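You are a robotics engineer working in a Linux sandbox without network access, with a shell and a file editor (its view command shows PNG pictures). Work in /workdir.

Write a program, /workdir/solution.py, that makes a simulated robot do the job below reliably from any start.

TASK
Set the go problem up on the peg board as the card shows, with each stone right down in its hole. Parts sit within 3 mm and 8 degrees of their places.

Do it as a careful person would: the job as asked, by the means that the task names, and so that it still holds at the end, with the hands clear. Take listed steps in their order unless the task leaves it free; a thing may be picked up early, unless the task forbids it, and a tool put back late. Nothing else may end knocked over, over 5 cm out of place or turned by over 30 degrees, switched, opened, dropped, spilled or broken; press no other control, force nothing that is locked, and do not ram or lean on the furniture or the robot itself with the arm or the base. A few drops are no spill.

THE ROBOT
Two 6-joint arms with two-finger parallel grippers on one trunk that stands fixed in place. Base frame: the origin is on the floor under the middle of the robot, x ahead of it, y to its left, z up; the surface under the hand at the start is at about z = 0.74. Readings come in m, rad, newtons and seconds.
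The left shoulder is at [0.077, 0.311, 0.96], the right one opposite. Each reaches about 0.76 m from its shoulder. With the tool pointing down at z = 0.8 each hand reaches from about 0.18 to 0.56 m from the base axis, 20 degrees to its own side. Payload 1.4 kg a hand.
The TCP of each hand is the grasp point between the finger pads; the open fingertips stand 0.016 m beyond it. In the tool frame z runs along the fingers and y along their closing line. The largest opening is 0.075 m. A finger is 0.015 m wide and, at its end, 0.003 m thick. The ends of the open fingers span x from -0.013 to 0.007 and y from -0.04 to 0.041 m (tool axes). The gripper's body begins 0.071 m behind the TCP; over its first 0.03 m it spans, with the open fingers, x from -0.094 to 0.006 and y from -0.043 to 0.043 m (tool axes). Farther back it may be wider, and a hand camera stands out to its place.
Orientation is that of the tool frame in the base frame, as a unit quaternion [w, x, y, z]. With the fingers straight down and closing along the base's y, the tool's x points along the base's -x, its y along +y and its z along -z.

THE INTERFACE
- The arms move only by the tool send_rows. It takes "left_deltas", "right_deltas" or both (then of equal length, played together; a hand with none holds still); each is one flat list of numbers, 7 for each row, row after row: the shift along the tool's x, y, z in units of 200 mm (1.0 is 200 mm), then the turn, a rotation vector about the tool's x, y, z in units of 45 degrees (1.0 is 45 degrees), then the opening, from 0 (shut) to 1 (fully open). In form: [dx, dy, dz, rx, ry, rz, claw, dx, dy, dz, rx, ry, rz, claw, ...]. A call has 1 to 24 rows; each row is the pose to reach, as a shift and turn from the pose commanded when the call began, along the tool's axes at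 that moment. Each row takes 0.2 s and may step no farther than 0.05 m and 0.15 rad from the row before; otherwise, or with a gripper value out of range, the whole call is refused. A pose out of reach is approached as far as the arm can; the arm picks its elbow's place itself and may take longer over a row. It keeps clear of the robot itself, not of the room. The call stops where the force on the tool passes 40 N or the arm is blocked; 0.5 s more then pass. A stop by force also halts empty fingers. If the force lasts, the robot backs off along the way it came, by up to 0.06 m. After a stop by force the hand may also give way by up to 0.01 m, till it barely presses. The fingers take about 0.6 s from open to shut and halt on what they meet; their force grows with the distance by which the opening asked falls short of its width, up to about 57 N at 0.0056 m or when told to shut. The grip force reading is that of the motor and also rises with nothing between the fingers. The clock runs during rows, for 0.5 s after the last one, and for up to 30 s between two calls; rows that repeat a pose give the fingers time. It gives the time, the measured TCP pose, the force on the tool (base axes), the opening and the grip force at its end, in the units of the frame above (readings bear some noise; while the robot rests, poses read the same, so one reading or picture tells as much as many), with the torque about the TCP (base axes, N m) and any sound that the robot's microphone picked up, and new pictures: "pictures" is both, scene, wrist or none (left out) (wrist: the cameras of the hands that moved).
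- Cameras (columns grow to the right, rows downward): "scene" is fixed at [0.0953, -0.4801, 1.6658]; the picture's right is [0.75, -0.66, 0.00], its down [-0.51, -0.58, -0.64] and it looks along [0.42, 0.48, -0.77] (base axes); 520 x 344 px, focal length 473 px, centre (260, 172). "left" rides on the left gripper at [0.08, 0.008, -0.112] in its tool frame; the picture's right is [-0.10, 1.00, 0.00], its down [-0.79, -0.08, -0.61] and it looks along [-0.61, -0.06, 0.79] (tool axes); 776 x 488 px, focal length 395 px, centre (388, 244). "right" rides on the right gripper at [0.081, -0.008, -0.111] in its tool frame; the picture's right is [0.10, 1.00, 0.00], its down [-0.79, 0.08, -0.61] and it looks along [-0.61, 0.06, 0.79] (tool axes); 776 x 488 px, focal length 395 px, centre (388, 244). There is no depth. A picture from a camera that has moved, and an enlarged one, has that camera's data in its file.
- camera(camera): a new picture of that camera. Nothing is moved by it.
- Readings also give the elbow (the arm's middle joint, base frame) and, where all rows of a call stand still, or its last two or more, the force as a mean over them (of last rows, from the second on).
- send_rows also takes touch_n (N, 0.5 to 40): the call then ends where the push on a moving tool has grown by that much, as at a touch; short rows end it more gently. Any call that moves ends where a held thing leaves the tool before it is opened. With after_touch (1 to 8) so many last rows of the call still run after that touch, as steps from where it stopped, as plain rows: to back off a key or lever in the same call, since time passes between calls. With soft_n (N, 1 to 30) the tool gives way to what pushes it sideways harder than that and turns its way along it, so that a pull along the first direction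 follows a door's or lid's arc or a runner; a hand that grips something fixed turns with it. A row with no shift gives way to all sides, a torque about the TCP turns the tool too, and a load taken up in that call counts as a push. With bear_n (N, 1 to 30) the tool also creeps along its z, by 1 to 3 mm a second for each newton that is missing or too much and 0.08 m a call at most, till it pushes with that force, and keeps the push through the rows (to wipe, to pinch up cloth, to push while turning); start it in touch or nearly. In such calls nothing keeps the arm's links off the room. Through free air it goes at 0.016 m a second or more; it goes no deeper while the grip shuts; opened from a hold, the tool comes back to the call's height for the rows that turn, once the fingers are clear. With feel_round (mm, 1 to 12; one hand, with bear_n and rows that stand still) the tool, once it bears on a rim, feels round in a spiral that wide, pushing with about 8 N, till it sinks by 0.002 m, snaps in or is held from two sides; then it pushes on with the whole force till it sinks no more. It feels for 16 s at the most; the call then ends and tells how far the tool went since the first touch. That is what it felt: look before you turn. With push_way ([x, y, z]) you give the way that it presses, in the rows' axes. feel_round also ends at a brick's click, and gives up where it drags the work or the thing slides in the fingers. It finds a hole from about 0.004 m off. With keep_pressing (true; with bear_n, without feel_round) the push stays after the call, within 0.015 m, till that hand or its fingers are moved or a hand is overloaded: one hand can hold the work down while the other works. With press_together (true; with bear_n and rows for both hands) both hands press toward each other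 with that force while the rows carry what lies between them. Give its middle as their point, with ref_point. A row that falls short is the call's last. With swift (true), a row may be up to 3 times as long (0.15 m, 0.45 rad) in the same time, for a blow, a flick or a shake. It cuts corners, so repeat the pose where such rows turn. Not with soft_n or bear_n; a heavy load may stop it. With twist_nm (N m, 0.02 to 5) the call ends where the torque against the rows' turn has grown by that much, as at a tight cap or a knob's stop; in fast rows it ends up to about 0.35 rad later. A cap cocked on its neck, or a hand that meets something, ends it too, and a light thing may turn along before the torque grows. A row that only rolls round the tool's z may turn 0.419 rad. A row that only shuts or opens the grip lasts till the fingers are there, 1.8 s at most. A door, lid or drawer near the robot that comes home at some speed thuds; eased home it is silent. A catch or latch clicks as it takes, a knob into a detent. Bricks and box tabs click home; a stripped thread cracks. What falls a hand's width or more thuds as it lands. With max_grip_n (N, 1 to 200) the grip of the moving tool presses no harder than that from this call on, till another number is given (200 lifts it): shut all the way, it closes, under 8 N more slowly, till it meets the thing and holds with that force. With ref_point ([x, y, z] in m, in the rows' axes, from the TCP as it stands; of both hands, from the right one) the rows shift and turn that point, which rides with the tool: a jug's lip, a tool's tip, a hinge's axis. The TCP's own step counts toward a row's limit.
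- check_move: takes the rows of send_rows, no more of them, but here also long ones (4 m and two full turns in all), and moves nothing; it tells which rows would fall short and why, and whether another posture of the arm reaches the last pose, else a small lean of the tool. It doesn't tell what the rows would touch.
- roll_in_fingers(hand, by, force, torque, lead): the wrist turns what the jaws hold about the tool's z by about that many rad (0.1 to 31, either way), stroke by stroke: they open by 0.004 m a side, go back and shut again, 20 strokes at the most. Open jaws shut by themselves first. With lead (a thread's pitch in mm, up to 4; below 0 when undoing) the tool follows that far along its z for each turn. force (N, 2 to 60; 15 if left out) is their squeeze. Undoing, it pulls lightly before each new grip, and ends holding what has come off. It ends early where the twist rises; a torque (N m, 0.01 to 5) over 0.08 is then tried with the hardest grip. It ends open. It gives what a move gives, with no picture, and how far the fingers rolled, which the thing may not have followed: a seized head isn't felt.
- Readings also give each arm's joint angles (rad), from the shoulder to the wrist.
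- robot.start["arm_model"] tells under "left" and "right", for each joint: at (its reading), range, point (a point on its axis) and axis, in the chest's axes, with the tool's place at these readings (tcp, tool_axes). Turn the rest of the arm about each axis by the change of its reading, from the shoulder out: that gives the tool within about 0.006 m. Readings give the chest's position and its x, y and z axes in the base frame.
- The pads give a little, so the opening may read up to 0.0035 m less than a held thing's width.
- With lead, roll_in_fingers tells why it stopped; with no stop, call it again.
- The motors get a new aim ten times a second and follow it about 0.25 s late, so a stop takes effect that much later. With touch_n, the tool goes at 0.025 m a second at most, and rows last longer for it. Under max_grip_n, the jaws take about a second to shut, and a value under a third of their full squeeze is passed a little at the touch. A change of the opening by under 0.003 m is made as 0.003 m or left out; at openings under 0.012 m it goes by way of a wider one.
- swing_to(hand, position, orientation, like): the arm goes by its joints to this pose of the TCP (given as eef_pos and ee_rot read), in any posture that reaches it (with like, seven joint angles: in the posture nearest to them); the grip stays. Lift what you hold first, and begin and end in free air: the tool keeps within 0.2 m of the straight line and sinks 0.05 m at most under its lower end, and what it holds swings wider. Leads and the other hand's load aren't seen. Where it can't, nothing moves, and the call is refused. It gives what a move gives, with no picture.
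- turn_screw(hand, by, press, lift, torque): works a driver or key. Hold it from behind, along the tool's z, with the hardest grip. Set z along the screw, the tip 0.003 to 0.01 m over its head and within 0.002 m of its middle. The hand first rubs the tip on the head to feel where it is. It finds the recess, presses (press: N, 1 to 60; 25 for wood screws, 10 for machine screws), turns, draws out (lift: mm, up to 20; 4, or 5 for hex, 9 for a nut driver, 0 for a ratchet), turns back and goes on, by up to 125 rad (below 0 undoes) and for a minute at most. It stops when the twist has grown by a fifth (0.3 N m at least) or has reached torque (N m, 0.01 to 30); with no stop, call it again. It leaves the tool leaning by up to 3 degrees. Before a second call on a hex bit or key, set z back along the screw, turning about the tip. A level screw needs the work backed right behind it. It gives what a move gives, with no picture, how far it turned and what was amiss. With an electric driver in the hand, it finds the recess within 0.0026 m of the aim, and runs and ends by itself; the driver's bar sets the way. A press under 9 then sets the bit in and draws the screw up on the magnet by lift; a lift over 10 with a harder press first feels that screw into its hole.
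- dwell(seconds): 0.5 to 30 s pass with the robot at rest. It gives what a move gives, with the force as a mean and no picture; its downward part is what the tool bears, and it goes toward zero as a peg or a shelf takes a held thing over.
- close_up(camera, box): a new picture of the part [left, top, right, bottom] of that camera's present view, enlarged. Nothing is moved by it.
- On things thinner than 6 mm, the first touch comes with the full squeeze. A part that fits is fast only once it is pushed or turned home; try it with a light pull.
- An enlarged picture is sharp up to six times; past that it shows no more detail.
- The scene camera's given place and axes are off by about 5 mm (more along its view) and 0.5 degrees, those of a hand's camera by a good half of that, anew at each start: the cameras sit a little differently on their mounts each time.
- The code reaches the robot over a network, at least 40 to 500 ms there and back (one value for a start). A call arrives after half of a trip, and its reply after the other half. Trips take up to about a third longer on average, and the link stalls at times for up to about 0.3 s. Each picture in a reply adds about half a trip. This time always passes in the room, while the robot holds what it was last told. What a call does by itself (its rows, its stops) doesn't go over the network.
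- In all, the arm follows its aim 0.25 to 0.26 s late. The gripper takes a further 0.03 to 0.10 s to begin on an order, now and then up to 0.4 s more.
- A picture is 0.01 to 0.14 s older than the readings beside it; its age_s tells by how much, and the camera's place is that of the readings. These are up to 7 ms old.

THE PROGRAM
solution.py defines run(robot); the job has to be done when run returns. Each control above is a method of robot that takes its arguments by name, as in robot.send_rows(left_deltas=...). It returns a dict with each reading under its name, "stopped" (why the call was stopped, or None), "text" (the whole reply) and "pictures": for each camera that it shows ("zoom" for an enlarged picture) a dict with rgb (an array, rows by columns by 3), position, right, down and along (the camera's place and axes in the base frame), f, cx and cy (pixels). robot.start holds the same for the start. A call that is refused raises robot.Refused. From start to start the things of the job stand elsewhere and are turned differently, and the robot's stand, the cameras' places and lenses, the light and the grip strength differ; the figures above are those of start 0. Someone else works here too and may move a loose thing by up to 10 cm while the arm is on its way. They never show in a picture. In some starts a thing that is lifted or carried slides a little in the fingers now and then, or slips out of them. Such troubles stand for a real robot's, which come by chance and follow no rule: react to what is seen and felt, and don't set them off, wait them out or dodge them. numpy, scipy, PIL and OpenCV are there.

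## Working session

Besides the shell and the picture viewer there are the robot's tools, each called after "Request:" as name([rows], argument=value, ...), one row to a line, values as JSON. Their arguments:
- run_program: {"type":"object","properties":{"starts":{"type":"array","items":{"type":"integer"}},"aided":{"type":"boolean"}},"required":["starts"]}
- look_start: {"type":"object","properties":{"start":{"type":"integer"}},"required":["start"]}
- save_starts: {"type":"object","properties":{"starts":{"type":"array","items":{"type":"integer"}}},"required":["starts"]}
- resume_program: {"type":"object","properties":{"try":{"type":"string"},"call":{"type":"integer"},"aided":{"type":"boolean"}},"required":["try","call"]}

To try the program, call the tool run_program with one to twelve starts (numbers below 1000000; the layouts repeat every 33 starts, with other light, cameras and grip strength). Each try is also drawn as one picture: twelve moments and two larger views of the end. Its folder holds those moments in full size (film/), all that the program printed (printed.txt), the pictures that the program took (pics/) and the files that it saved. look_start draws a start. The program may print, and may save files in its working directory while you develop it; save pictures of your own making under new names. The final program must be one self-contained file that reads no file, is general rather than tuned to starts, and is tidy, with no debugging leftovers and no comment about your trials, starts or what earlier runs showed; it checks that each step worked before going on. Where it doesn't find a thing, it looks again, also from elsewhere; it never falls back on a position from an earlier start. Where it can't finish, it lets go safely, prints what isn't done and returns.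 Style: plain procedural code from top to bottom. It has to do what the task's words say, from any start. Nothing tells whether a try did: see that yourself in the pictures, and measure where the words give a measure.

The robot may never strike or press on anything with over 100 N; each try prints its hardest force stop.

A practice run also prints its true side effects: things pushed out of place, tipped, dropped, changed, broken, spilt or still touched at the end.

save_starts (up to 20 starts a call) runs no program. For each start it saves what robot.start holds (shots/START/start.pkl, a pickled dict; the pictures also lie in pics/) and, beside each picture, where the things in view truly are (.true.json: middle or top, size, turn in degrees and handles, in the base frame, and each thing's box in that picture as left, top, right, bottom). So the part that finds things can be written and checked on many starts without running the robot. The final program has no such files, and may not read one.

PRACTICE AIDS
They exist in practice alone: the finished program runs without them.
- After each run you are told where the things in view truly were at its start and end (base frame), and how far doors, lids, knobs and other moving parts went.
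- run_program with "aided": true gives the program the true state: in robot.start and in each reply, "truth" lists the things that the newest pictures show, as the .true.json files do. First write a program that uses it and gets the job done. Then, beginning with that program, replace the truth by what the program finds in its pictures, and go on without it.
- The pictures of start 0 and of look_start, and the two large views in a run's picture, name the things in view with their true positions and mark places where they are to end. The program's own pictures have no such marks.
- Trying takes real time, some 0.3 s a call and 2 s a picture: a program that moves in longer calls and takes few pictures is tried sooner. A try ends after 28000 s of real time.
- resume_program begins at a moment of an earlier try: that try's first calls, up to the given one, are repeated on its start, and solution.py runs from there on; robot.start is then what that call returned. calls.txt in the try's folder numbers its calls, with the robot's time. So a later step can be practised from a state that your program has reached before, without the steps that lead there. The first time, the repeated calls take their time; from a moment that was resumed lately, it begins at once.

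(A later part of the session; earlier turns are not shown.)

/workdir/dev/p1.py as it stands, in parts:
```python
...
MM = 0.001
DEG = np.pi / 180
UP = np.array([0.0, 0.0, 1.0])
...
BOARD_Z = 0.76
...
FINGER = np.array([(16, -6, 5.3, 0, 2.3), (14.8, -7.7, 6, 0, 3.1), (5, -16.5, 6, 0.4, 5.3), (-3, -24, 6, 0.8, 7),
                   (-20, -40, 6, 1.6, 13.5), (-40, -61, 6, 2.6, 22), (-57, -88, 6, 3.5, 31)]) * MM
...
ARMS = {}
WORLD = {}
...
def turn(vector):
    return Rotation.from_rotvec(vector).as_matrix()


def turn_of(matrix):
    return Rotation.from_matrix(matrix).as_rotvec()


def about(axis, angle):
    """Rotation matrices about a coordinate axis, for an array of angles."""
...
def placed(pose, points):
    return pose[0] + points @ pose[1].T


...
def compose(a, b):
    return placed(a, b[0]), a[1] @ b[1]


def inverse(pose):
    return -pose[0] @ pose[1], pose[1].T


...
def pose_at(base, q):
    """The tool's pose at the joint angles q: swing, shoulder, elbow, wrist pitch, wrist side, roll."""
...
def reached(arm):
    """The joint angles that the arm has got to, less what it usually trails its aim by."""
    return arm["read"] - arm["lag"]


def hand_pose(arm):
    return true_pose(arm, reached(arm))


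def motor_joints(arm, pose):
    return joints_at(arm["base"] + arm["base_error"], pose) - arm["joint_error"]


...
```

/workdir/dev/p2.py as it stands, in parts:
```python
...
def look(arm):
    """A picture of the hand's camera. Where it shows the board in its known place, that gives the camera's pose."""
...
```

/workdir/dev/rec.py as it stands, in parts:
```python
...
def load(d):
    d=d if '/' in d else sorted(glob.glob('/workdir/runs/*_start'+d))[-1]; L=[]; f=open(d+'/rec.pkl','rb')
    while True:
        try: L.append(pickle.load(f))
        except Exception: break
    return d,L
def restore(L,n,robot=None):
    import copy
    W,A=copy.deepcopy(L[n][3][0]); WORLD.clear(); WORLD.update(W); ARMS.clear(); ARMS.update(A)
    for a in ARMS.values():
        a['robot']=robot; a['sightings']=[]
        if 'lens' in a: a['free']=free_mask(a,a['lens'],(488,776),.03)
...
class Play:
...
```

View /workdir/v.png

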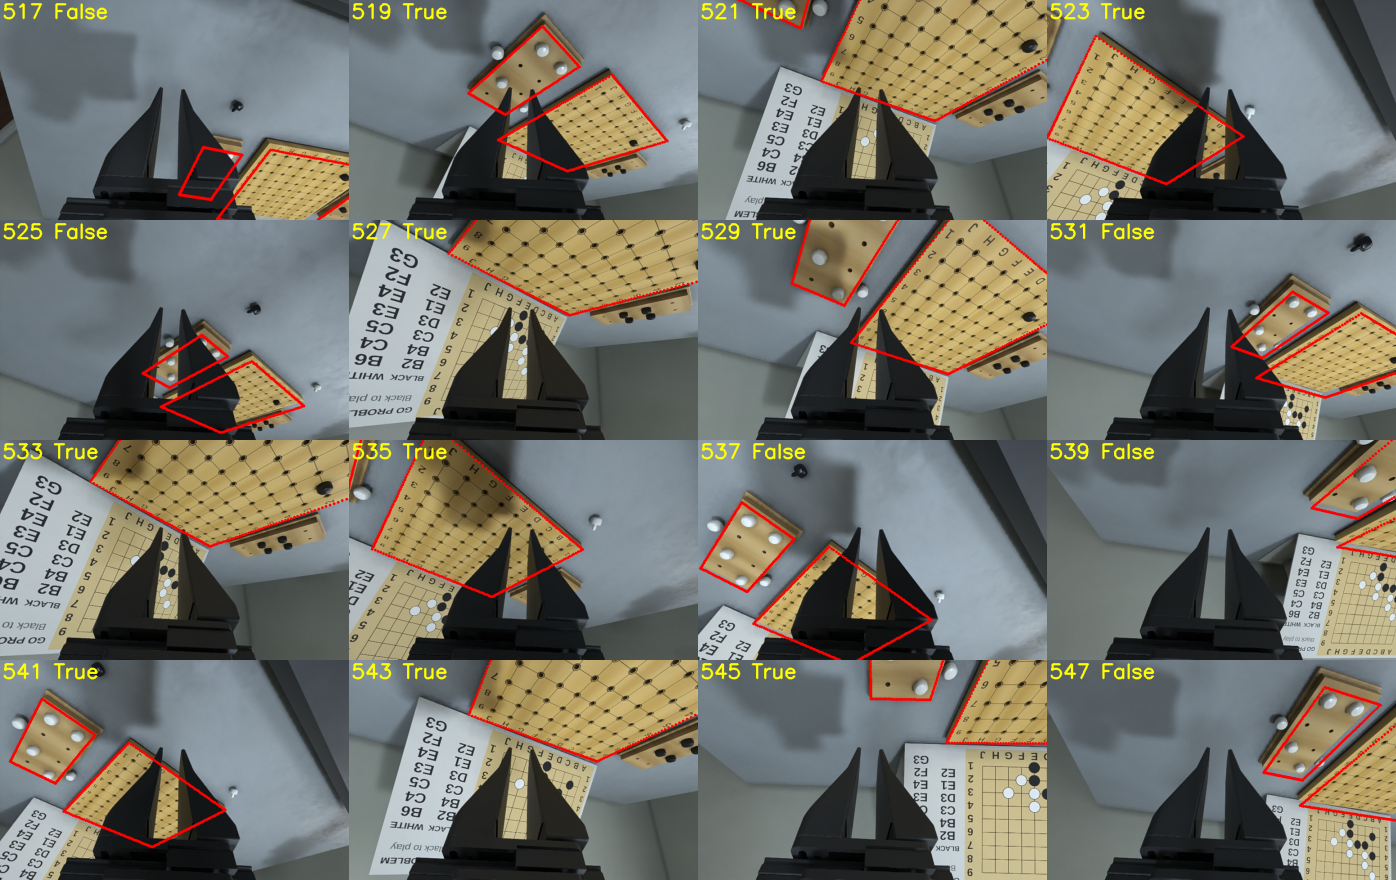

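Request:
save_starts(starts=[158,159,160,161,162,163,164,180,183,187])

```text
shots/158: start.pkl, pics/000_scene.true.json, pics/000_right.true.json, pics/000_left.true.json
shots/159: start.pkl, pics/000_scene.true.json, pics/000_right.true.json, pics/000_left.true.json
shots/160: start.pkl, pics/000_scene.true.json, pics/000_right.true.json, pics/000_left.true.json
shots/161: start.pkl, pics/000_scene.true.json, pics/000_right.true.json, pics/000_left.true.json
shots/162: start.pkl, pics/000_scene.true.json, pics/000_right.true.json, pics/000_left.true.json
shots/163: start.pkl, pics/000_scene.true.json, pics/000_right.true.json, pics/000_left.true.json
shots/164: start.pkl, pics/000_scene.true.json, pics/000_right.true.json, pics/000_left.true.json
shots/180: start.pkl, pics/000_scene.true.json, pics/000_right.true.json, pics/000_left.true.json
shots/183: start.pkl, pics/000_scene.true.json, pics/000_right.true.json, pics/000_left.true.json
shots/187: start.pkl, pics/000_scene.true.json, pics/000_right.true.json, pics/000_left.true.json
```

```bash
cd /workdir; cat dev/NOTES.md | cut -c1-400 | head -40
```

```text
(no output)
```

```bash
cd /workdir; python3 - <<'E'
exec(open('/workdir/dev/rec.py').read())
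import json
for s in (158,159,160,161,162,163,164,180,183,187):
    d,L=load('/workdir/runs/018_start%d'%s)
    n=next(i for i in range(1,200) if L[i][3] and L[i][3][0][0]['calibrated']); W,A=L[n][3][0]
    T=json.load(open('shots/%d/pics/000_scene.true.json'%s)); T=T if isinstance(T,list) else T.get('things',T)
    b=[t for t in T if 'board' in t['name']][0]
    print(s,'true',b['middle'][:2],[v for k,v in b.items() if 'turn' in k],'est',W['board'][0][:2],'%.1f'%(turn_of(W['board'][1])[2]/DEG-90),'L',A['left']['joint_error']/DEG,'R',A['right']['joint_error']/DEG, A['left']['base_error']/MM,A['right']['base_error']/MM, L[0][2]['chest position'],L[0][2]['chest axes'][0])
E
```

```text
Traceback (most recent call last):
  File "<stdin>", line 8, in <module>
KeyError: 'middle'
```

```bash
cd /workdir; head -c 500 shots/180/pics/000_scene.true.json; echo; python3 - <<'E'
exec(open('/workdir/dev/rec.py').read())
import json
for s in (158,159,160,161,162,163,164,180,183,187):
    d,L=load('/workdir/runs/018_start%d'%s)
    n=next(i for i in range(1,200) if L[i][3] and L[i][3][0][0]['calibrated']); W,A=L[n][3][0]
    T=json.load(open('shots/%d/pics/000_scene.true.json'%s)); T=T if isinstance(T,list) else T.get('things',T)
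    b=[t for t in T if 'board' in t['name']][0]
    print(s,'true',[v for k,v in b.items() if 'turn' in k or 'mid' in k or 'cent' in k],'est',W['board'][0][:2],'%.1f'%(turn_of(W['board'][1])[2]/DEG-90),'\n   L',A['left']['joint_error']/DEG,'R',A['right']['joint_error']/DEG, A['left']['base_error']/MM,A['right']['base_error']/MM)
E
```

```text
{"time_s": 0.0, "things": [{"name": "go board", "centre": [0.539, -0.01, 0.75], "size": [0.3, 0.3, 0.02], "yaw": -88.0, "tilt": 0, "foot_top_z": [0.74, 0.76], "box": [149, 92, 319, 252]}, {"name": "black go stone", "centre": [0.457, 0.275, 0.752], "size": [0.018, 0.018, 0.024], "yaw": -72.0, "tilt": 0, "foot_top_z": [0.74, 0.764], "box": [178, 274, 187, 283]}, {"name": "black go stone", "centre": [0.437, 0.204, 0.752], "size": [0.018, 0.018, 0.024], "yaw": 13.0, "tilt": 180, "foot_top_z": [0.74,
158 true [[0.532, 0.024, 0.75]] est [0.516 0.015] -89.6 
   L [-0.616 -0.218  0.738  2.472 -0.63   2.853] R [-0.606  0.129  0.493  4.763 -2.553  2.825] [-0.052 -0.112  0.366] [ 0.052  0.112 -0.001]
159 true [[0.539, 0.024, 0.75]] est [0.54  0.048] -85.9 
   L [ 2.367 -0.113  0.336  2.92   0.619 -1.428] R [ 3.099 -0.576  0.215 -3.747 -1.941 -1.48 ] [0.232 0.08  0.189] [-0.232 -0.08   0.199]
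160 true [[0.527, -0.131, 0.75]] est [ 0.521 -0.157] -93.1 
   L [-3.308 -0.159 -0.256 -3.088  0.593  1.553] R [-2.551 -0.101  0.472  3.025 -2.167  1.465] [-0.249 -0.1    0.319] [0.249 0.1   0.211]
161 true [[0.493, -0.115, 0.75]] est [ 0.487 -0.121] -92.6 
   L [-0.855 -0.074  0.372  0.383  0.039  1.243] R [-1.285 -0.582  0.819  1.274  0.52   0.994] [-0.091  0.062  0.256] [ 0.091 -0.062  0.43 ]
162 true [[0.5, -0.028, 0.75]] est [ 0.435 -0.019] -87.7 
   L [ 1.651  0.168 -0.1    2.807 -0.272 -2.358] R [ 1.116 -0.287  0.177 -2.094  1.086  1.707] [ 0.117 -0.119  0.246] [-0.117  0.119  0.637]
163 true [[0.574, 0.023, 0.75]] est [0.58  0.003] -90.1 
   L [-2.311  0.137 -0.744 -2.879 -0.196 -2.778] R [-2.382 -0.337  0.876  0.885 -0.396  2.491] [-0.199 -0.237  0.444] [0.199 0.237 0.153]
164 true [[0.526, 0.019, 0.75]] est [0.527 0.01 ] -92.0 
   L [-1.794 -0.254  0.082 -1.564  1.15  -0.788] R [-1.61  -0.298  0.459  1.31  -0.12  -2.815] [-0.144 -0.112  0.544] [0.144 0.112 0.474]
180 true [[0.539, -0.01, 0.75]] est [0.541 0.024] -83.7 
   L [ 4.031 -0.207  0.616  4.498 -0.369 -1.7  ] R [ 3.587  0.012 -0.135 -4.717 -0.618 -1.544] [0.323 0.481 0.059] [-0.323 -0.481  0.336]
183 true [[0.507, -0.067, 0.75]] est [ 0.507 -0.066] -94.8 
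   L [-0.227 -0.172  0.404 -0.029  0.767 -0.631] R [-1.051 -0.343  0.287  0.185  1.464 -1.651] [-0.054 -0.013  0.352] [0.054 0.013 0.505]
187 true [[0.56, 0.09, 0.75]] est [0.548 0.103] -86.7 
   L [ 1.126 -0.19   0.838  3.272 -0.397 -4.625] R [ 1.764 -0.176  0.298  0.374 -1.859 -0.493] [ 0.123 -0.676 -0.139] [-0.123  0.676  0.228]
```

```bash
cd /workdir; cat > dev/e_resid.py <<'E'
exec(open('/workdir/dev/rec.py').read())
s=sys.argv[1]
d,L=load(s if '/' in s else s)
out=[]
for n in range(45,min(len(L),int(sys.argv[2]))):
    if L[n][0]=='camera' and L[n][3] and L[n][3][0][0]['calibrated']:
        restore(L,n,Play(d,L,n)); arm=ARMS[L[n][1]['camera']]; v=look(arm); m=compose(hand_pose(arm),arm['mount'])
        if v['on_board'] is not None:
            t=compose(WORLD['board'],v['on_board']); q=motor_joints(arm,compose(t,inverse(arm['mount'])))
            out.append((n,arm['name'],arm['read'],arm['aim'],v['on_board'],WORLD['board'],(q-reached(arm))/DEG,(t[0]-m[0])/MM,turn_of(t[1]@m[1].T)/DEG))
pickle.dump((out,{k:{a:b for a,b in v.items() if a!='robot'} for k,v in ARMS.items()}),open('/tmp/resid_%s.pkl'%d.split('start')[-1],'wb'))
E
python3 dev/e_resid.py /workdir/runs/018_start180 1300; python3 - <<'E'
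import pickle,numpy as np
np.set_printoptions(precision=2,suppress=True,linewidth=200,formatter={'float':lambda x:'%6.2f'%x})
out,A=pickle.load(open('/tmp/resid_180.pkl','rb'))
R=sorted([o for o in out if o[1]=='right'],key=lambda o:o[2][0])
print(len(R))
for o in R[:14]+R[14::8]: print('%4d'%o[0],o[2],o[6],o[7],o[8])
E
```

```text
150
 519 [ -0.05   0.51   1.49   1.08   0.15   0.78] [  0.02  -0.97   0.91  -1.08   0.80  -0.42] [ -1.17   1.72   0.10] [  0.87  -1.07  -0.26]
 143 [ -0.04   0.20   2.09   0.45  -0.00   0.00] [  0.03  -0.65  -0.10   0.10   0.74  -0.05] [  0.58   1.02   3.01] [  0.69  -0.64   0.34]
 250 [ -0.03   0.85   0.88   1.15  -0.01  -0.01] [  0.30  -0.66   0.59  -0.77   0.49  -0.16] [  0.33   2.99   1.57] [  0.55  -0.83   0.33]
 545 [  0.00   0.85   0.88   1.15  -0.02  -0.04] [  0.37  -0.56  -0.01   0.06   0.10  -0.38] [ -0.67   3.45   3.81] [  0.26  -0.50   0.05]
 436 [  0.04   0.88   0.96   1.35   0.35  -1.66] [ -0.98   1.50  -2.59   1.66   1.95   0.82] [  4.67  -7.44   3.90] [  1.89   0.46  -0.15]
 681 [  0.04   0.48   1.94   0.85   0.03  -0.34] [ -0.04  -0.66  -0.41   0.26   0.27  -0.13] [  1.87   0.61   3.74] [  0.35  -0.78  -0.18]
 688 [  0.05   0.49   1.93   0.88   0.03  -0.33] [  0.09  -0.38  -0.44  -0.11   0.49  -0.20] [  2.44   1.54   2.09] [  0.57  -0.86  -0.13]
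 425 [  0.06   0.01   2.15   1.09   0.21  -1.41] [ -0.57  -0.12   0.43  -1.30   0.79   0.54] [  1.25  -1.98   0.06] [  0.92  -1.00  -0.06]
 946 [  0.06   0.52   1.44   1.21  -0.03  -0.63] [  0.20  -0.17  -0.41  -0.24   0.37  -0.42] [  1.67   2.45   2.05] [  0.49  -0.78  -0.19]
 675 [  0.08   1.01   0.98   1.03   0.45   1.14] [  0.03  -0.54   0.52  -0.44   0.47  -0.15] [ -0.16   1.18   1.47] [  0.54  -0.31  -0.01]
1174 [  0.11   0.83   1.40   0.44   0.11   0.18] [  0.09  -0.54   0.15  -0.07   0.39   0.04] [  0.37   1.03   3.06] [  0.39  -0.41   0.33]
1181 [  0.11   0.82   1.36   0.49   0.09   0.17] [  0.13  -0.39   0.14  -0.11   0.40   0.11] [  0.28   1.21   2.04] [  0.35  -0.32   0.43]
 129 [  0.12   0.82   1.35   0.65   0.28   0.57] [  0.08  -0.34  -0.14   0.22   0.20  -0.03] [  0.40   0.96   2.87] [  0.24  -0.22   0.13]
1015 [  0.13   0.62   1.82   0.90   0.34  -1.19] [ -0.14  -0.39  -0.55   0.30   0.17   0.06] [  2.24  -0.34   4.13] [  0.29  -0.61  -0.10]
 151 [  0.13   0.62   1.69   0.50   0.27   0.56] [  0.03  -0.68   0.25  -0.17   0.35   0.04] [  0.28   0.66   2.83] [  0.42  -0.53   0.21]
 592 [  0.15   1.04   0.93   1.00   0.31   0.85] [  0.02  -0.70   0.51  -0.13   0.15   0.04] [ -0.47   0.19   3.22] [  0.20  -0.29   0.09]
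 609 [  0.19   0.87   0.93   1.17  -0.24  -0.72] [  0.14   0.54  -1.57   0.95   0.35  -0.26] [  1.32   2.29   2.88] [  0.42  -0.04  -0.02]
 678 [  0.23   0.78   1.42   0.56  -0.13  -0.24] [ -0.04  -0.19  -0.31   0.18   0.49   0.27] [  1.04   0.01   2.56] [  0.38  -0.19   0.42]
 132 [  0.29   0.88   1.23   0.79  -0.36  -0.79] [ -0.21  -0.23  -0.10  -0.09   0.80   0.46] [  0.62  -0.88   2.73] [  0.67  -0.03   0.45]
 859 [  0.32   0.49   1.92   0.83   0.07  -1.41] [ -0.49  -0.32  -0.03  -0.14   0.49   0.43] [  1.67  -2.06   2.84] [  0.66  -0.30  -0.07]
 414 [  0.38   0.82   1.01   0.95  -0.19  -0.37] [  0.06   0.63  -1.46   0.96   0.37   0.11] [  0.95   1.22   1.79] [  0.20   0.26   0.32]
 894 [  0.48   0.54   1.97   0.72  -0.25  -1.57] [ -0.31  -0.50   0.03   0.26   0.29  -0.13] [  1.41  -0.77   3.31] [  0.38  -0.07  -0.43]
1261 [  0.49   0.68   1.54   0.80   0.34   1.01] [ -0.09  -0.18  -0.06   0.29  -0.09   0.06] [  0.06  -0.90   1.64] [ -0.11  -0.03  -0.05]
 427 [  0.51   0.33   1.77   1.11   0.21  -1.59] [ -0.05   0.17  -0.62   0.26  -0.14  -0.26] [  2.16   0.95   1.33] [ -0.04  -0.19  -0.31]
 798 [  0.54   0.71   1.51   0.82  -0.30  -0.99] [ -0.26   0.15  -0.34   0.25   0.34   0.23] [  1.30  -0.96   0.82] [  0.17   0.28   0.02]
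 801 [  0.56   0.55   1.94   0.78  -0.38  -1.66] [ -0.40  -0.40   0.40  -0.56   0.22   0.18] [  1.55  -1.47   1.31] [  0.47  -0.27  -0.25]
1265 [  0.61   0.95   1.14   0.77  -0.16  -0.38] [ -0.25  -0.03   0.24  -0.22   0.28   0.43] [  1.04  -2.21  -0.59] [  0.05   0.11   0.25]
 928 [  0.64   0.79   1.02   1.23  -0.10  -0.50] [  0.09   0.52  -0.52   0.18  -0.11  -0.20] [  0.47   1.48  -1.60] [ -0.16   0.08  -0.12]
1196 [  0.65   1.00   1.09   0.55   0.00   0.04] [ -0.20  -0.03   0.48  -0.06   0.25   0.69] [  0.48  -3.31  -1.59] [ -0.39   0.19   0.51]
 988 [  0.68   0.24   2.10   0.86  -0.34  -1.50] [ -0.28  -0.16   0.07  -0.02   0.18  -0.07] [  1.11  -0.54   0.82] [  0.23   0.02  -0.34]
1062 [  0.78   0.90   1.25   0.73  -0.20  -0.50] [ -0.21   0.16   0.17  -0.06  -0.04   0.22] [  0.85  -1.98  -1.73] [ -0.31   0.13  -0.02]
```

```bash
cd /workdir; (python3 dev/e_resid.py /workdir/runs/018_start158 700 & python3 dev/e_resid.py /workdir/runs/018_start160 700; wait; python3 dev/e_resid.py /workdir/runs/018_start163 700 & python3 dev/e_resid.py /workdir/runs/018_start187 700; wait) ; cat > dev/e_tilt.py <<'E'
exec(open('/workdir/dev/rec.py').read())
np.set_printoptions(precision=2,suppress=True,linewidth=200,formatter={'float':lambda x:'%5.2f'%x})
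for s in sys.argv[1:]:
    out,A=pickle.load(open('/tmp/resid_%s.pkl'%s,'rb'))
    for name in ('left','right'):
        R=[o for o in out if o[1]==name and np.abs(o[7]).max()<12]; arm=A[name]
        Q=np.array([o[2] for o in R])-arm['lag']; T=[compose(o[5],o[4]) for o in R]; P=np.array([t[0] for t in T]); RR=np.array([t[1] for t in T])
        def res(x,mode):
            q=Q+arm['joint_error']+x[:6]*DEG
            if 'g' in mode: q=q+(Q-Q.mean(0))*x[18:24]*0.01
            p,Rm=pose_at(np.zeros(3),q); B=turn(np.r_[x[15:17],0]*DEG*('t' in mode))
            p=p@B.T+arm['base']+arm['base_error']+x[6:9]*MM; Rm=B@Rm
            m=(arm['mount'][0]+x[9:12]*MM,turn(x[12:15]*DEG)@arm['mount'][1])
            return (p+Rm@m[0]-P)/MM,turn_of(Rm@m[1]@RR.transpose(0,2,1))/DEG
        for mode in ('0','-','t','g','tg'):
            x=np.zeros(24)
            if mode!='0': x=least_squares(lambda x:np.r_[res(x,mode)[0].ravel(),res(x,mode)[1].ravel()/.2,x*np.r_[[.3]*6,[.1]*3,[1]*3,[3]*3,[.3]*9]],x,loss='soft_l1').x
            a,b=res(x,mode); print(s,name,len(R),'%2s'%mode,'rms',np.sqrt((a**2).mean(0)),np.sqrt((b**2).mean(0)),'tilt',x[15:17],'base',x[6:9],'dj',x[:6],'gain',x[18:24] if 'g' in mode else '')
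E
python3 dev/e_tilt.py 180 158 160 163 187
```

```text
180 left 105  0 rms [ 1.22  1.35  1.10] [ 0.41  0.27  0.10] tilt [ 0.00  0.00] base [ 0.00  0.00  0.00] dj [ 0.00  0.00  0.00  0.00  0.00  0.00] gain 
180 left 105  - rms [ 0.67  1.03  1.17] [ 0.37  0.26  0.10] tilt [ 0.00  0.00] base [ 0.19  0.88 -5.47] dj [-0.03 -0.23 -0.36  0.51 -0.12  0.10] gain 
180 left 105  t rms [ 0.62  0.86  1.01] [ 0.22  0.25  0.10] tilt [-0.46 -1.22] base [ 0.21  0.79 -6.01] dj [-0.03  1.03 -0.34  0.48 -0.19  0.10] gain 
180 left 105  g rms [ 0.63  1.00  0.95] [ 0.37  0.13  0.10] tilt [ 0.00 -0.00] base [ 1.87  0.46 -6.21] dj [-0.06 -0.74  0.25  0.39 -0.16  0.12] gain [ 0.09  0.11 -0.87 -1.06  0.34 -0.02]
180 left 105 tg rms [ 0.60  0.82  0.75] [ 0.17  0.12  0.08] tilt [-0.56 -1.55] base [ 1.66  0.38 -6.50] dj [-0.05  0.89  0.17  0.46 -0.21  0.12] gain [ 0.12  0.10 -0.89 -1.21 -1.14  0.01]
180 right 150  0 rms [ 1.12  1.70  2.02] [ 0.41  0.35  0.25] tilt [ 0.00  0.00] base [ 0.00  0.00  0.00] dj [ 0.00  0.00  0.00  0.00  0.00  0.00] gain 
180 right 150  - rms [ 0.79  1.46  1.75] [ 0.35  0.28  0.22] tilt [ 0.00  0.00] base [ 1.48  0.09  1.11] dj [-0.07 -0.11  0.67 -0.78  0.27 -0.09] gain 
180 right 150  t rms [ 0.70  0.87  0.93] [ 0.22  0.23  0.10] tilt [-0.58 -1.25] base [ 1.65 -1.06  1.59] dj [-0.01  0.81  0.67 -0.87  1.30 -0.32] gain 
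180 right 150  g rms [ 0.84  1.29  1.69] [ 0.34  0.22  0.22] tilt [ 0.00  0.00] base [ 2.71  0.77  0.05] dj [-0.08 -0.54  1.15 -0.82  0.27 -0.07] gain [-0.23  0.44 -0.62 -0.59 -0.15 -0.05]
180 right 150 tg rms [ 0.63  0.85  0.84] [ 0.18  0.15  0.10] tilt [-0.46 -1.45] base [ 2.81 -0.38  0.72] dj [-0.01  0.59  1.10 -0.84  1.29 -0.31] gain [-0.09  0.12 -0.73 -0.67 -0.97 -0.01]
158 left 40  0 rms [ 0.83  0.66  0.97] [ 0.33  0.27  0.16] tilt [ 0.00  0.00] base [ 0.00  0.00  0.00] dj [ 0.00  0.00  0.00  0.00  0.00  0.00] gain 
158 left 40  - rms [ 0.54  0.67  0.81] [ 0.25  0.22  0.15] tilt [ 0.00  0.00] base [-0.95 -0.75 -1.73] dj [ 0.17 -0.02 -0.30  0.23  0.07 -0.09] gain 
158 left 40  t rms [ 0.49  0.52  0.53] [ 0.13  0.21  0.11] tilt [ 0.07 -1.16] base [-1.00 -0.67 -2.66] dj [ 0.16  1.02 -0.27  0.17 -0.46 -0.06] gain 
158 left 40  g rms [ 0.48  0.58  0.73] [ 0.26  0.12  0.13] tilt [ 0.00 -0.00] base [-0.35 -0.03 -4.99] dj [ 0.05 -0.36 -0.51  0.78  0.09  0.01] gain [-0.45  1.30 -0.05 -1.07 -0.53  0.06]
158 left 40 tg rms [ 0.45  0.52  0.38] [ 0.09  0.10  0.10] tilt [-0.05 -1.40] base [ 0.09 -0.28 -4.86] dj [ 0.08  0.85 -0.25  0.63 -0.46  0.00] gain [ 0.01  0.73 -0.53 -1.53 -1.16  0.05]
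158 right 62  0 rms [ 1.33  1.77  1.01] [ 0.38  0.27  0.20] tilt [ 0.00  0.00] base [ 0.00  0.00  0.00] dj [ 0.00  0.00  0.00  0.00  0.00  0.00] gain 
158 right 62  - rms [ 0.98  1.61  1.04] [ 0.33  0.28  0.16] tilt [ 0.00  0.00] base [-1.26  0.31 -4.32] dj [-0.17 -0.04 -0.49  0.57  0.21  0.25] gain 
158 right 62  t rms [ 0.89  1.16  1.01] [ 0.24  0.23  0.10] tilt [-0.16 -1.13] base [ 0.69 -0.72 -6.98] dj [ 0.03  0.42 -0.33  0.78  0.86 -0.15] gain 
158 right 62  g rms [ 0.93  1.17  0.94] [ 0.33  0.15  0.18] tilt [-0.00 -0.00] base [-0.61  0.94 -7.31] dj [-0.18 -0.45 -0.49  1.00  0.15  0.24] gain [-0.55  0.32 -0.77 -1.45 -0.10 -0.10]
158 right 62 tg rms [ 0.77  0.95  0.80] [ 0.21  0.12  0.09] tilt [ 0.03 -1.30] base [ 0.59 -0.04 -7.39] dj [-0.04  0.42 -0.24  1.00  0.72 -0.09] gain [-0.27 -0.14 -0.99 -1.47 -1.18  0.09]
160 left 33  0 rms [ 0.50  1.50  1.14] [ 0.31  0.13  0.15] tilt [ 0.00  0.00] base [ 0.00  0.00  0.00] dj [ 0.00  0.00  0.00  0.00  0.00  0.00] gain 
160 left 33  - rms [ 0.58  0.74  0.95] [ 0.18  0.10  0.13] tilt [ 0.00  0.00] base [-0.38  1.29  4.73] dj [ 0.02  0.33  0.33 -0.73  0.21 -0.08] gain 
160 left 33  t rms [ 0.47  0.46  0.64] [ 0.09  0.13  0.13] tilt [-0.16 -1.05] base [ 1.02  2.20 -0.15] dj [-0.16  0.73  0.18 -0.13 -0.39  0.33] gain 
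160 left 33  g rms [ 0.46  0.56  0.85] [ 0.18  0.10  0.13] tilt [ 0.00 -0.00] base [ 1.89  1.92 -1.45] dj [-0.18 -0.38  0.24  0.13  0.17  0.13] gain [-0.35  0.96 -0.18 -0.24 -0.42  0.02]
160 left 33 tg rms [ 0.46  0.42  0.62] [ 0.09  0.08  0.10] tilt [-0.41 -1.20] base [ 1.37  1.89 -2.32] dj [-0.16  0.81  0.09  0.27 -0.34  0.30] gain [-0.22  0.39 -0.32 -0.52 -1.09 -0.05]
160 right 74  0 rms [ 0.94  1.18  0.99] [ 0.31  0.19  0.17] tilt [ 0.00  0.00] base [ 0.00  0.00  0.00] dj [ 0.00  0.00  0.00  0.00  0.00  0.00] gain 
160 right 74  - rms [ 0.75  0.91  0.90] [ 0.25  0.21  0.14] tilt [ 0.00  0.00] base [-0.47 -0.07 -2.85] dj [-0.06 -0.04 -0.16  0.28  0.21  0.06] gain 
160 right 74  t rms [ 0.72  0.80  0.73] [ 0.17  0.16  0.13] tilt [-0.06 -0.93] base [-0.18 -0.31 -3.51] dj [-0.05  0.75 -0.09  0.19  0.44  0.00] gain 
160 right 74  g rms [ 0.71  0.74  0.80] [ 0.25  0.15  0.13] tilt [-0.00  0.00] base [ 0.00  0.34 -5.49] dj [-0.09 -0.37 -0.17  0.58  0.19  0.11] gain [-0.17  0.45 -0.45 -0.78  0.47  0.02]
160 right 74 tg rms [ 0.67  0.69  0.67] [ 0.12  0.13  0.13] tilt [ 0.00 -1.09] base [ 0.01 -0.02 -5.40] dj [-0.08  0.67 -0.18  0.55  0.41  0.04] gain [-0.20  0.29 -0.45 -0.81 -0.79  0.06]
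163 left 27  0 rms [ 0.73  0.82  1.19] [ 0.26  0.29  0.15] tilt [ 0.00  0.00] base [ 0.00  0.00  0.00] dj [ 0.00  0.00  0.00  0.00  0.00  0.00] gain 
163 left 27  - rms [ 0.55  0.77  1.13] [ 0.16  0.28  0.12] tilt [ 0.00  0.00] base [ 0.38 -0.34 -0.99] dj [ 0.04 -0.10 -0.09  0.13 -0.06  0.06] gain 
163 left 27  t rms [ 0.57  0.72  0.97] [ 0.16  0.29  0.11] tilt [ 0.24  0.07] base [ 0.43  0.08 -0.98] dj [ 0.01 -0.23 -0.14  0.14 -0.24  0.10] gain 
163 left 27  g rms [ 0.57  0.59  1.09] [ 0.11  0.19  0.10] tilt [ 0.00  0.00] base [ 0.58 -0.28 -2.79] dj [ 0.01 -0.33 -0.24  0.47 -0.02  0.07] gain [-0.44  0.66 -0.32 -1.19 -0.53  0.05]
163 left 27 tg rms [ 0.57  0.59  0.93] [ 0.12  0.19  0.10] tilt [ 0.13 -0.22] base [ 1.16 -0.21 -2.83] dj [ 0.00 -0.29 -0.04  0.37 -0.24  0.10] gain [-0.28  0.54 -0.50 -1.01 -0.62  0.05]
163 right 73  0 rms [ 1.08  1.21  1.53] [ 0.30  0.34  0.15] tilt [ 0.00  0.00] base [ 0.00  0.00  0.00] dj [ 0.00  0.00  0.00  0.00  0.00  0.00] gain 
163 right 73  - rms [ 0.85  0.98  0.98] [ 0.27  0.20  0.13] tilt [ 0.00  0.00] base [-1.09  0.33  0.08] dj [-0.13  0.11  0.03 -0.42  0.02  0.02] gain 
163 right 73  t rms [ 0.74  0.84  0.91] [ 0.22  0.20  0.12] tilt [-0.00 -0.86] base [-1.19  0.13 -0.31] dj [-0.12  0.93 -0.02 -0.42  0.37  0.00] gain 
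163 right 73  g rms [ 0.82  1.02  0.90] [ 0.27  0.19  0.12] tilt [-0.00  0.00] base [ 0.11  0.92 -1.71] dj [-0.13 -0.30  0.32 -0.29  0.02  0.04] gain [ 0.01  0.58 -0.22 -0.24  0.15 -0.06]
163 right 73 tg rms [ 0.71  0.84  0.85] [ 0.19  0.17  0.11] tilt [ 0.17 -1.34] base [ 0.38  0.93 -2.31] dj [-0.13  0.88  0.35 -0.24  0.43  0.03] gain [ 0.18  0.45 -0.37 -0.41 -0.99 -0.07]
187 left 62  0 rms [ 1.04  1.20  1.36] [ 0.33  0.22  0.15] tilt [ 0.00  0.00] base [ 0.00  0.00  0.00] dj [ 0.00  0.00  0.00  0.00  0.00  0.00] gain 
187 left 62  - rms [ 0.66  0.73  1.28] [ 0.30  0.21  0.14] tilt [ 0.00  0.00] base [-0.45 -1.60 -4.88] dj [ 0.29 -0.28 -0.25  0.54  0.05 -0.35] gain 
187 left 62  t rms [ 0.66  0.57  0.92] [ 0.21  0.17  0.11] tilt [ 0.22 -1.03] base [-1.06 -1.38 -3.65] dj [ 0.29  0.84 -0.43  0.48 -0.47 -0.26] gain 
187 left 62  g rms [ 0.61  0.73  1.21] [ 0.31  0.18  0.13] tilt [-0.00 -0.00] base [-0.04 -1.45 -5.68] dj [ 0.25 -0.46 -0.25  0.73  0.09 -0.31] gain [-0.03 -0.04 -0.74 -0.78 -0.66 -0.05]
187 left 62 tg rms [ 0.56  0.55  0.77] [ 0.10  0.14  0.09] tilt [ 0.17 -1.31] base [-0.50 -1.24 -5.11] dj [ 0.25  0.82 -0.48  0.89 -0.43 -0.21] gain [ 0.10 -0.02 -0.92 -1.11 -1.34  0.01]
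187 right 47  0 rms [ 1.04  1.06  1.39] [ 0.41  0.30  0.20] tilt [ 0.00  0.00] base [ 0.00  0.00  0.00] dj [ 0.00  0.00  0.00  0.00  0.00  0.00] gain 
187 right 47  - rms [ 0.49  0.58  0.97] [ 0.34  0.24  0.15] tilt [ 0.00  0.00] base [-2.76  2.63 -1.88] dj [-0.46  0.02 -0.29  0.20  0.22  0.38] gain 
187 right 47  t rms [ 0.35  0.54  0.72] [ 0.25  0.23  0.10] tilt [ 0.20 -1.22] base [-2.27  1.84 -2.93] dj [-0.37  1.08 -0.34  0.32  0.66  0.18] gain 
187 right 47  g rms [ 0.53  0.53  0.90] [ 0.27  0.14  0.16] tilt [-0.00  0.00] base [-1.94  3.07 -4.95] dj [-0.47 -0.37 -0.41  0.81  0.23  0.38] gain [-0.03  0.79 -0.34 -1.06 -0.74 -0.05]
187 right 47 tg rms [ 0.34  0.53  0.62] [ 0.12  0.13  0.10] tilt [ 0.33 -1.34] base [-1.46  2.42 -5.36] dj [-0.39  0.82 -0.35  0.83  0.64  0.20] gain [ 0.17  0.56 -0.46 -1.11 -1.24  0.01]
```

```bash
cd /workdir; (python3 dev/e_resid.py /workdir/runs/018_start159 700 & python3 dev/e_resid.py /workdir/runs/018_start161 700; wait; python3 dev/e_resid.py /workdir/runs/018_start164 700 ) ; cat > dev/e_tilt2.py <<'E'
exec(open('/workdir/dev/rec.py').read())
np.set_printoptions(precision=2,suppress=True,linewidth=200,formatter={'float':lambda x:'%5.2f'%x})
tot={}
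for s in sys.argv[1:]:
    out,A=pickle.load(open('/tmp/resid_%s.pkl'%s,'rb'))
    fn='/tmp/cal_%s.pkl'%s
    if not os.path.exists(fn):
        d,L=load('/workdir/runs/018_start'+s); C=[]
        for n in range(1,80):
            if L[n][0]=='camera' and not L[n][3][0][0]['calibrated']:
                restore(L,n,Play(d,L,n)); arm=ARMS[L[n][1]['camera']]; v=look(arm)
                if v['on_board'] is not None: C.append((arm['name'],arm['aim'],arm['read'],v['on_board']))
        pickle.dump(C,open(fn,'wb'))
    C=pickle.load(open(fn,'rb'))
    for mode,(ty,ts,gain,zs) in {'now':(0,1e-3,0,1),'free':(0,1.5,0,1),'free z3':(0,1.5,0,4),'mean':(-1.15,.35,0,1),'mean z':(-1.15,.35,0,4),'mean+g':(-1.3,.35,1,4)}.items():
        G=np.array([-.1,.35,-.55,-1,-1,0])*.01*gain; Q0=np.array([0,.7,1.4,.9,0,0])
        spread=np.r_[np.array([1.5,1,1,3,3,3])*DEG,[1*MM,MM,zs*MM],[4*MM]*3,[.35*DEG]*3,[ts*DEG]*2]
        def model(name,e,Q):
            arm=A[name]; Q=Q-arm['lag']; p,Rm=pose_at(np.zeros(3),Q+e[:6]+G*(Q-Q0)); B=turn(np.r_[e[15],e[16]+ty*DEG,0])
            p=p@B.T+arm['base']+e[6:9]; Rm=B@Rm; m=arm['given_mount'][0]+e[9:12],turn(e[12:15])@arm['given_mount'][1]
            return p+Rm@m[0],Rm@m[1],m
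        def res(x):
            board=np.array([x[0],x[1],BOARD_Z]),about(2,x[2]); r=[x[3:]]
            for name,e in zip(('left','right'),x[3:].reshape(2,-1)*spread):
                c=[k for k in C if k[0]==name]; p,R,m=model(name,e,np.array([k[2] for k in c])); T=[compose(board,k[3]) for k in c]
                r+=[((p-[t[0] for t in T])/MM).ravel(),turn_of(R@np.array([t[1].T for t in T])).ravel()/(.2*DEG),(placed(m,A[name]['fingertips'])-FINGER[0,0]*UP)/(.05*MM)]
            return np.concatenate(r)
        b0=out[0][5]; f=least_squares(res,np.r_[b0[0][:2],turn_of(b0[1])[2],np.zeros(34)],x_scale='jac'); x=f.x; board=np.array([x[0],x[1],BOARD_Z]),about(2,x[2])
        line=''
        for name,e in zip(('left','right'),x[3:].reshape(2,-1)*spread):
            R=[o for o in out if o[1]==name and np.abs(o[7]).max()<12]
            p,Rm,m=model(name,e,np.array([o[2] for o in R])); T=[compose(board,o[4]) for o in R]; P=np.array([t[0] for t in T]); RR=np.array([t[1] for t in T])
            far=np.linalg.norm((p+Rm[:,:,2]*.28)-(P+RR[:,:,2]*.28),axis=1)/MM; mi=inverse(m); tip=np.linalg.norm((p+Rm@mi[0])-(P+RR@mi[0]),axis=1)/MM
            tot.setdefault(mode,[]).append([np.sqrt((far**2).mean()),np.percentile(far,95),np.sqrt((tip**2).mean()),np.percentile(tip,95),f.cost]); line+='  %s %s tilt %s'%(name,np.array(tot[mode][-1][:4]),(e[15:]/DEG+[0,ty]))
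        if mode in('now','free z3'): print(s,'%8s'%mode,'cost %.0f'%f.cost,line)
for k,v in tot.items(): print(k,np.mean(v,0),np.max(v,0))
E
python3 dev/e_tilt2.py 180 158 159 160 161 163 164 187
```

```text
180      now cost 53   left [ 2.59  4.66  2.10  3.83] tilt [ 0.00 -0.00]  right [ 3.98  7.20  3.19  5.43] tilt [-0.00 -0.00]
180  free z3 cost 34   left [ 2.54  5.00  2.13  3.97] tilt [-0.32 -1.08]  right [ 2.33  3.92  1.87  3.07] tilt [-0.67 -1.04]
158      now cost 42   left [ 2.28  4.42  1.64  2.76] tilt [ 0.00 -0.00]  right [ 3.12  5.34  2.57  4.62] tilt [-0.00 -0.00]
158  free z3 cost 23   left [ 2.00  3.68  1.48  2.44] tilt [ 0.21 -1.23]  right [ 2.47  4.66  2.16  4.41] tilt [-0.46 -0.72]
159      now cost 21   left [ 1.97  3.71  1.53  2.74] tilt [ 0.00 -0.00]  right [ 2.35  4.16  1.89  3.24] tilt [-0.00 -0.00]
159  free z3 cost 18   left [ 1.99  3.64  1.54  2.58] tilt [ 0.24 -0.38]  right [ 2.30  4.15  1.86  3.14] tilt [-0.03 -0.25]
160      now cost 28   left [ 2.36  3.42  2.01  2.85] tilt [ 0.00 -0.00]  right [ 2.20  3.72  1.83  3.21] tilt [-0.00 -0.00]
160  free z3 cost 22   left [ 1.82  3.09  1.42  2.30] tilt [-0.12 -0.80]  right [ 1.93  3.14  1.66  2.88] tilt [-0.21 -0.51]
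161      now cost 32   left [ 2.35  3.59  1.82  2.84] tilt [ 0.00 -0.00]  right [ 2.36  3.86  2.06  3.56] tilt [-0.00 -0.00]
161  free z3 cost 20   left [ 1.88  4.13  1.32  2.50] tilt [ 0.20 -0.79]  right [ 2.24  3.46  1.98  3.29] tilt [-0.26 -0.91]
163      now cost 28   left [ 2.57  4.10  1.91  3.10] tilt [ 0.00 -0.00]  right [ 2.49  4.46  2.12  3.39] tilt [-0.00 -0.00]
163  free z3 cost 24   left [ 2.60  4.03  1.88  2.98] tilt [ 0.20 -0.37]  right [ 2.21  3.97  1.86  2.95] tilt [-0.19 -0.49]
164      now cost 19   left [ 2.44  4.59  1.85  3.62] tilt [ 0.00 -0.00]  right [ 1.99  3.31  1.61  2.69] tilt [-0.00 -0.00]
164  free z3 cost 14   left [ 2.60  4.67  1.90  3.51] tilt [ 0.08 -0.61]  right [ 1.90  2.89  1.48  2.31] tilt [-0.29 -0.22]
187      now cost 41   left [ 2.37  3.99  2.01  3.21] tilt [ 0.00 -0.00]  right [ 2.53  4.34  1.99  3.54] tilt [-0.00 -0.00]
187  free z3 cost 27   left [ 1.97  3.59  1.70  3.19] tilt [ 0.51 -0.65]  right [ 2.31  4.34  1.71  3.09] tilt [-0.31 -0.79]
now [ 2.50  4.31  2.01  3.41 32.93] [ 3.98  7.20  3.19  5.43 53.14]
free [ 2.21  3.91  1.76  3.02 23.08] [ 2.58  5.01  2.16  4.32 34.16]
free z3 [ 2.19  3.90  1.75  3.04 22.77] [ 2.60  5.00  2.16  4.41 34.01]
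mean [ 2.30  4.05  1.79  3.10 23.96] [ 2.83  5.02  2.18  4.24 34.93]
mean z [ 2.29  4.06  1.78  3.11 23.73] [ 2.85  5.03  2.16  4.13 34.81]
mean+g [ 1.63  2.97  1.46  2.62 19.79] [ 2.13  3.78  1.74  3.12 28.26]
```

```bash
cd /workdir; sed -i "s/for mode,(ty,ts,gain,zs) in .*items():/for mode,(ty,ts,gain,zs) in {'now':(0,1e-3,0,1),'free+g':(0,1.5,1,1),'free+g z':(0,1.5,1,4),'mean+g z':(-1.2,.5,1,4),'mean+g':(-1.2,.5,1,1),'mean+.7g z':(-1.2,.5,.7,4),'mean+1.3g z':(-1.2,.5,1.3,4)}.items():/; s/G=np.array(\[-.1,.35,-.55,-1,-1,0\])/G=np.array([0,.4,-.55,-1,-1,0])/; s/Q0=np.array(\[0,.7,1.4,.9,0,0\])/Q0=0/; s/if mode in('now','free z3')/if mode in('mean+g z',)/" dev/e_tilt2.py; python3 dev/e_tilt2.py 180 158 159 160 161 163 164 187; grep -n "joint_error\|base_error\|\"base\"" dev/p?.py | cut -c1-190
```

```text
180 mean+g z cost 28   left [ 1.70  3.41  1.63  2.97] tilt [-0.40 -1.23]  right [ 1.63  2.69  1.54  2.57] tilt [-0.41 -1.32]
158 mean+g z cost 20   left [ 1.39  2.76  1.15  1.98] tilt [ 0.10 -1.38]  right [ 1.66  3.24  1.64  3.14] tilt [-0.20 -1.07]
159 mean+g z cost 16   left [ 1.42  2.56  1.20  2.22] tilt [ 0.05 -0.86]  right [ 1.70  3.22  1.56  2.74] tilt [ 0.20 -0.73]
160 mean+g z cost 21   left [ 1.19  2.12  1.08  2.10] tilt [-0.27 -1.01]  right [ 1.40  2.43  1.36  2.39] tilt [-0.19 -0.92]
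161 mean+g z cost 18   left [ 1.31  2.40  1.18  2.17] tilt [-0.11 -0.98]  right [ 1.50  2.47  1.49  2.88] tilt [-0.21 -1.17]
163 mean+g z cost 22   left [ 1.71  2.97  1.33  2.50] tilt [ 0.02 -0.88]  right [ 1.42  2.21  1.55  2.34] tilt [-0.03 -0.94]
164 mean+g z cost 14   left [ 1.94  3.51  1.54  2.82] tilt [-0.08 -0.97]  right [ 1.52  2.48  1.32  2.10] tilt [-0.00 -0.74]
187 mean+g z cost 22   left [ 1.46  2.97  1.43  2.83] tilt [ 0.40 -1.05]  right [ 2.13  3.95  1.80  3.10] tilt [-0.13 -1.13]
now [ 2.50  4.31  2.01  3.41 32.93] [ 3.98  7.20  3.19  5.43 53.14]
free+g [ 1.57  2.80  1.45  2.59 20.23] [ 2.19  4.10  1.84  3.43 29.71]
free+g z [ 1.53  2.74  1.42  2.52 19.64] [ 2.18  4.06  1.83  3.15 28.44]
mean+g z [ 1.57  2.84  1.43  2.55 19.93] [ 2.13  3.95  1.80  3.14 28.47]
mean+g [ 1.61  2.89  1.47  2.63 20.62] [ 2.15  4.02  1.85  3.43 29.79]
mean+.7g z [ 1.66  2.99  1.45  2.61 19.49] [ 2.12  3.94  1.73  3.41 28.54]
mean+1.3g z [ 1.61  2.85  1.47  2.59 21.65] [ 2.33  4.22  1.97  3.22 29.83]
dev/p1.py:67:CALIBRATED = ("base_error", "joint_error", "lag", "mount", "fingertips", "sightings")
dev/p1.py:162:    return pose_at(arm["base"] + arm["base_error"], q + arm["joint_error"])
dev/p1.py:175:    return joints_at(arm["base"] + arm["base_error"], pose) - arm["joint_error"]
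dev/p1.py:180:    both = np.stack([q, q + arm["joint_error"]])
dev/p1.py:200:    return {"robot": robot, "name": name, "side": np.sign(base[1]), "base": base, "base_error": np.zeros(3),
dev/p1.py:201:            "joint_error": np.zeros(6), "lag": np.zeros(6), "given_mount": mount, "mount": mount, "fingertips": None, "sightings": [],
dev/p1.py:212:        p, R = pose_at(arm["base"], np.linspace(q, goal, 9))
dev/p1.py:223:        arm["aim"] = arm["read"] = joints_at(arm["base"], read_pose(reply, name))
dev/p1.py:226:        p, R = pose_at(arm["base"], q)
dev/p1.py:238:        p0, R0 = pose_at(arm["base"], arm["aim"])
dev/p1.py:239:        p, R = pose_at(arm["base"], part)
dev/p1.py:244:            arm.update(aim=part[-1], read=joints_at(arm["base"], read_pose(reply, name)), gap=reply[name + "_opening"])
dev/p2.py:312:            arm["joint_error"], arm["base_error"] = errors[:6], errors[6:9]
dev/p4.py:70:    reach = np.linalg.norm((true_pose(arm, q)[0] - arm["base"])[:, :2], axis=1)
dev/p4.py:157:    while reach_costs(arm, (pose[0][None], pose[1][None]))[0] > 1.5 and np.linalg.norm((arm["base"] - pose[0])[:2]) > 0.25:
dev/p4.py:158:        pose[0][:2] += 0.01 * unit((arm["base"] - pose[0])[:2])
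dev/p4.py:183:    return sorted(ARMS.values(), key=lambda arm: np.linalg.norm(arm["base"] - point))
dev/p4.py:345:    far = np.max([np.linalg.norm((mouths[:81] - arm["base"])[:, :2], axis=1) for arm in ARMS.values()], axis=0)
dev/p5.py:267:            log(arm['name'],'misfit %.1f'%misfit,len(arm['sightings']),'joint',arm['joint_error']/DEG,'tips',arm['fingertips'] is not None,WORLD['board'] and WORLD['board'][0])
dev/p5.py:314:                     if np.linalg.norm((arm["base"] - stone["pose"][0])[:2]) < 0.72]
```

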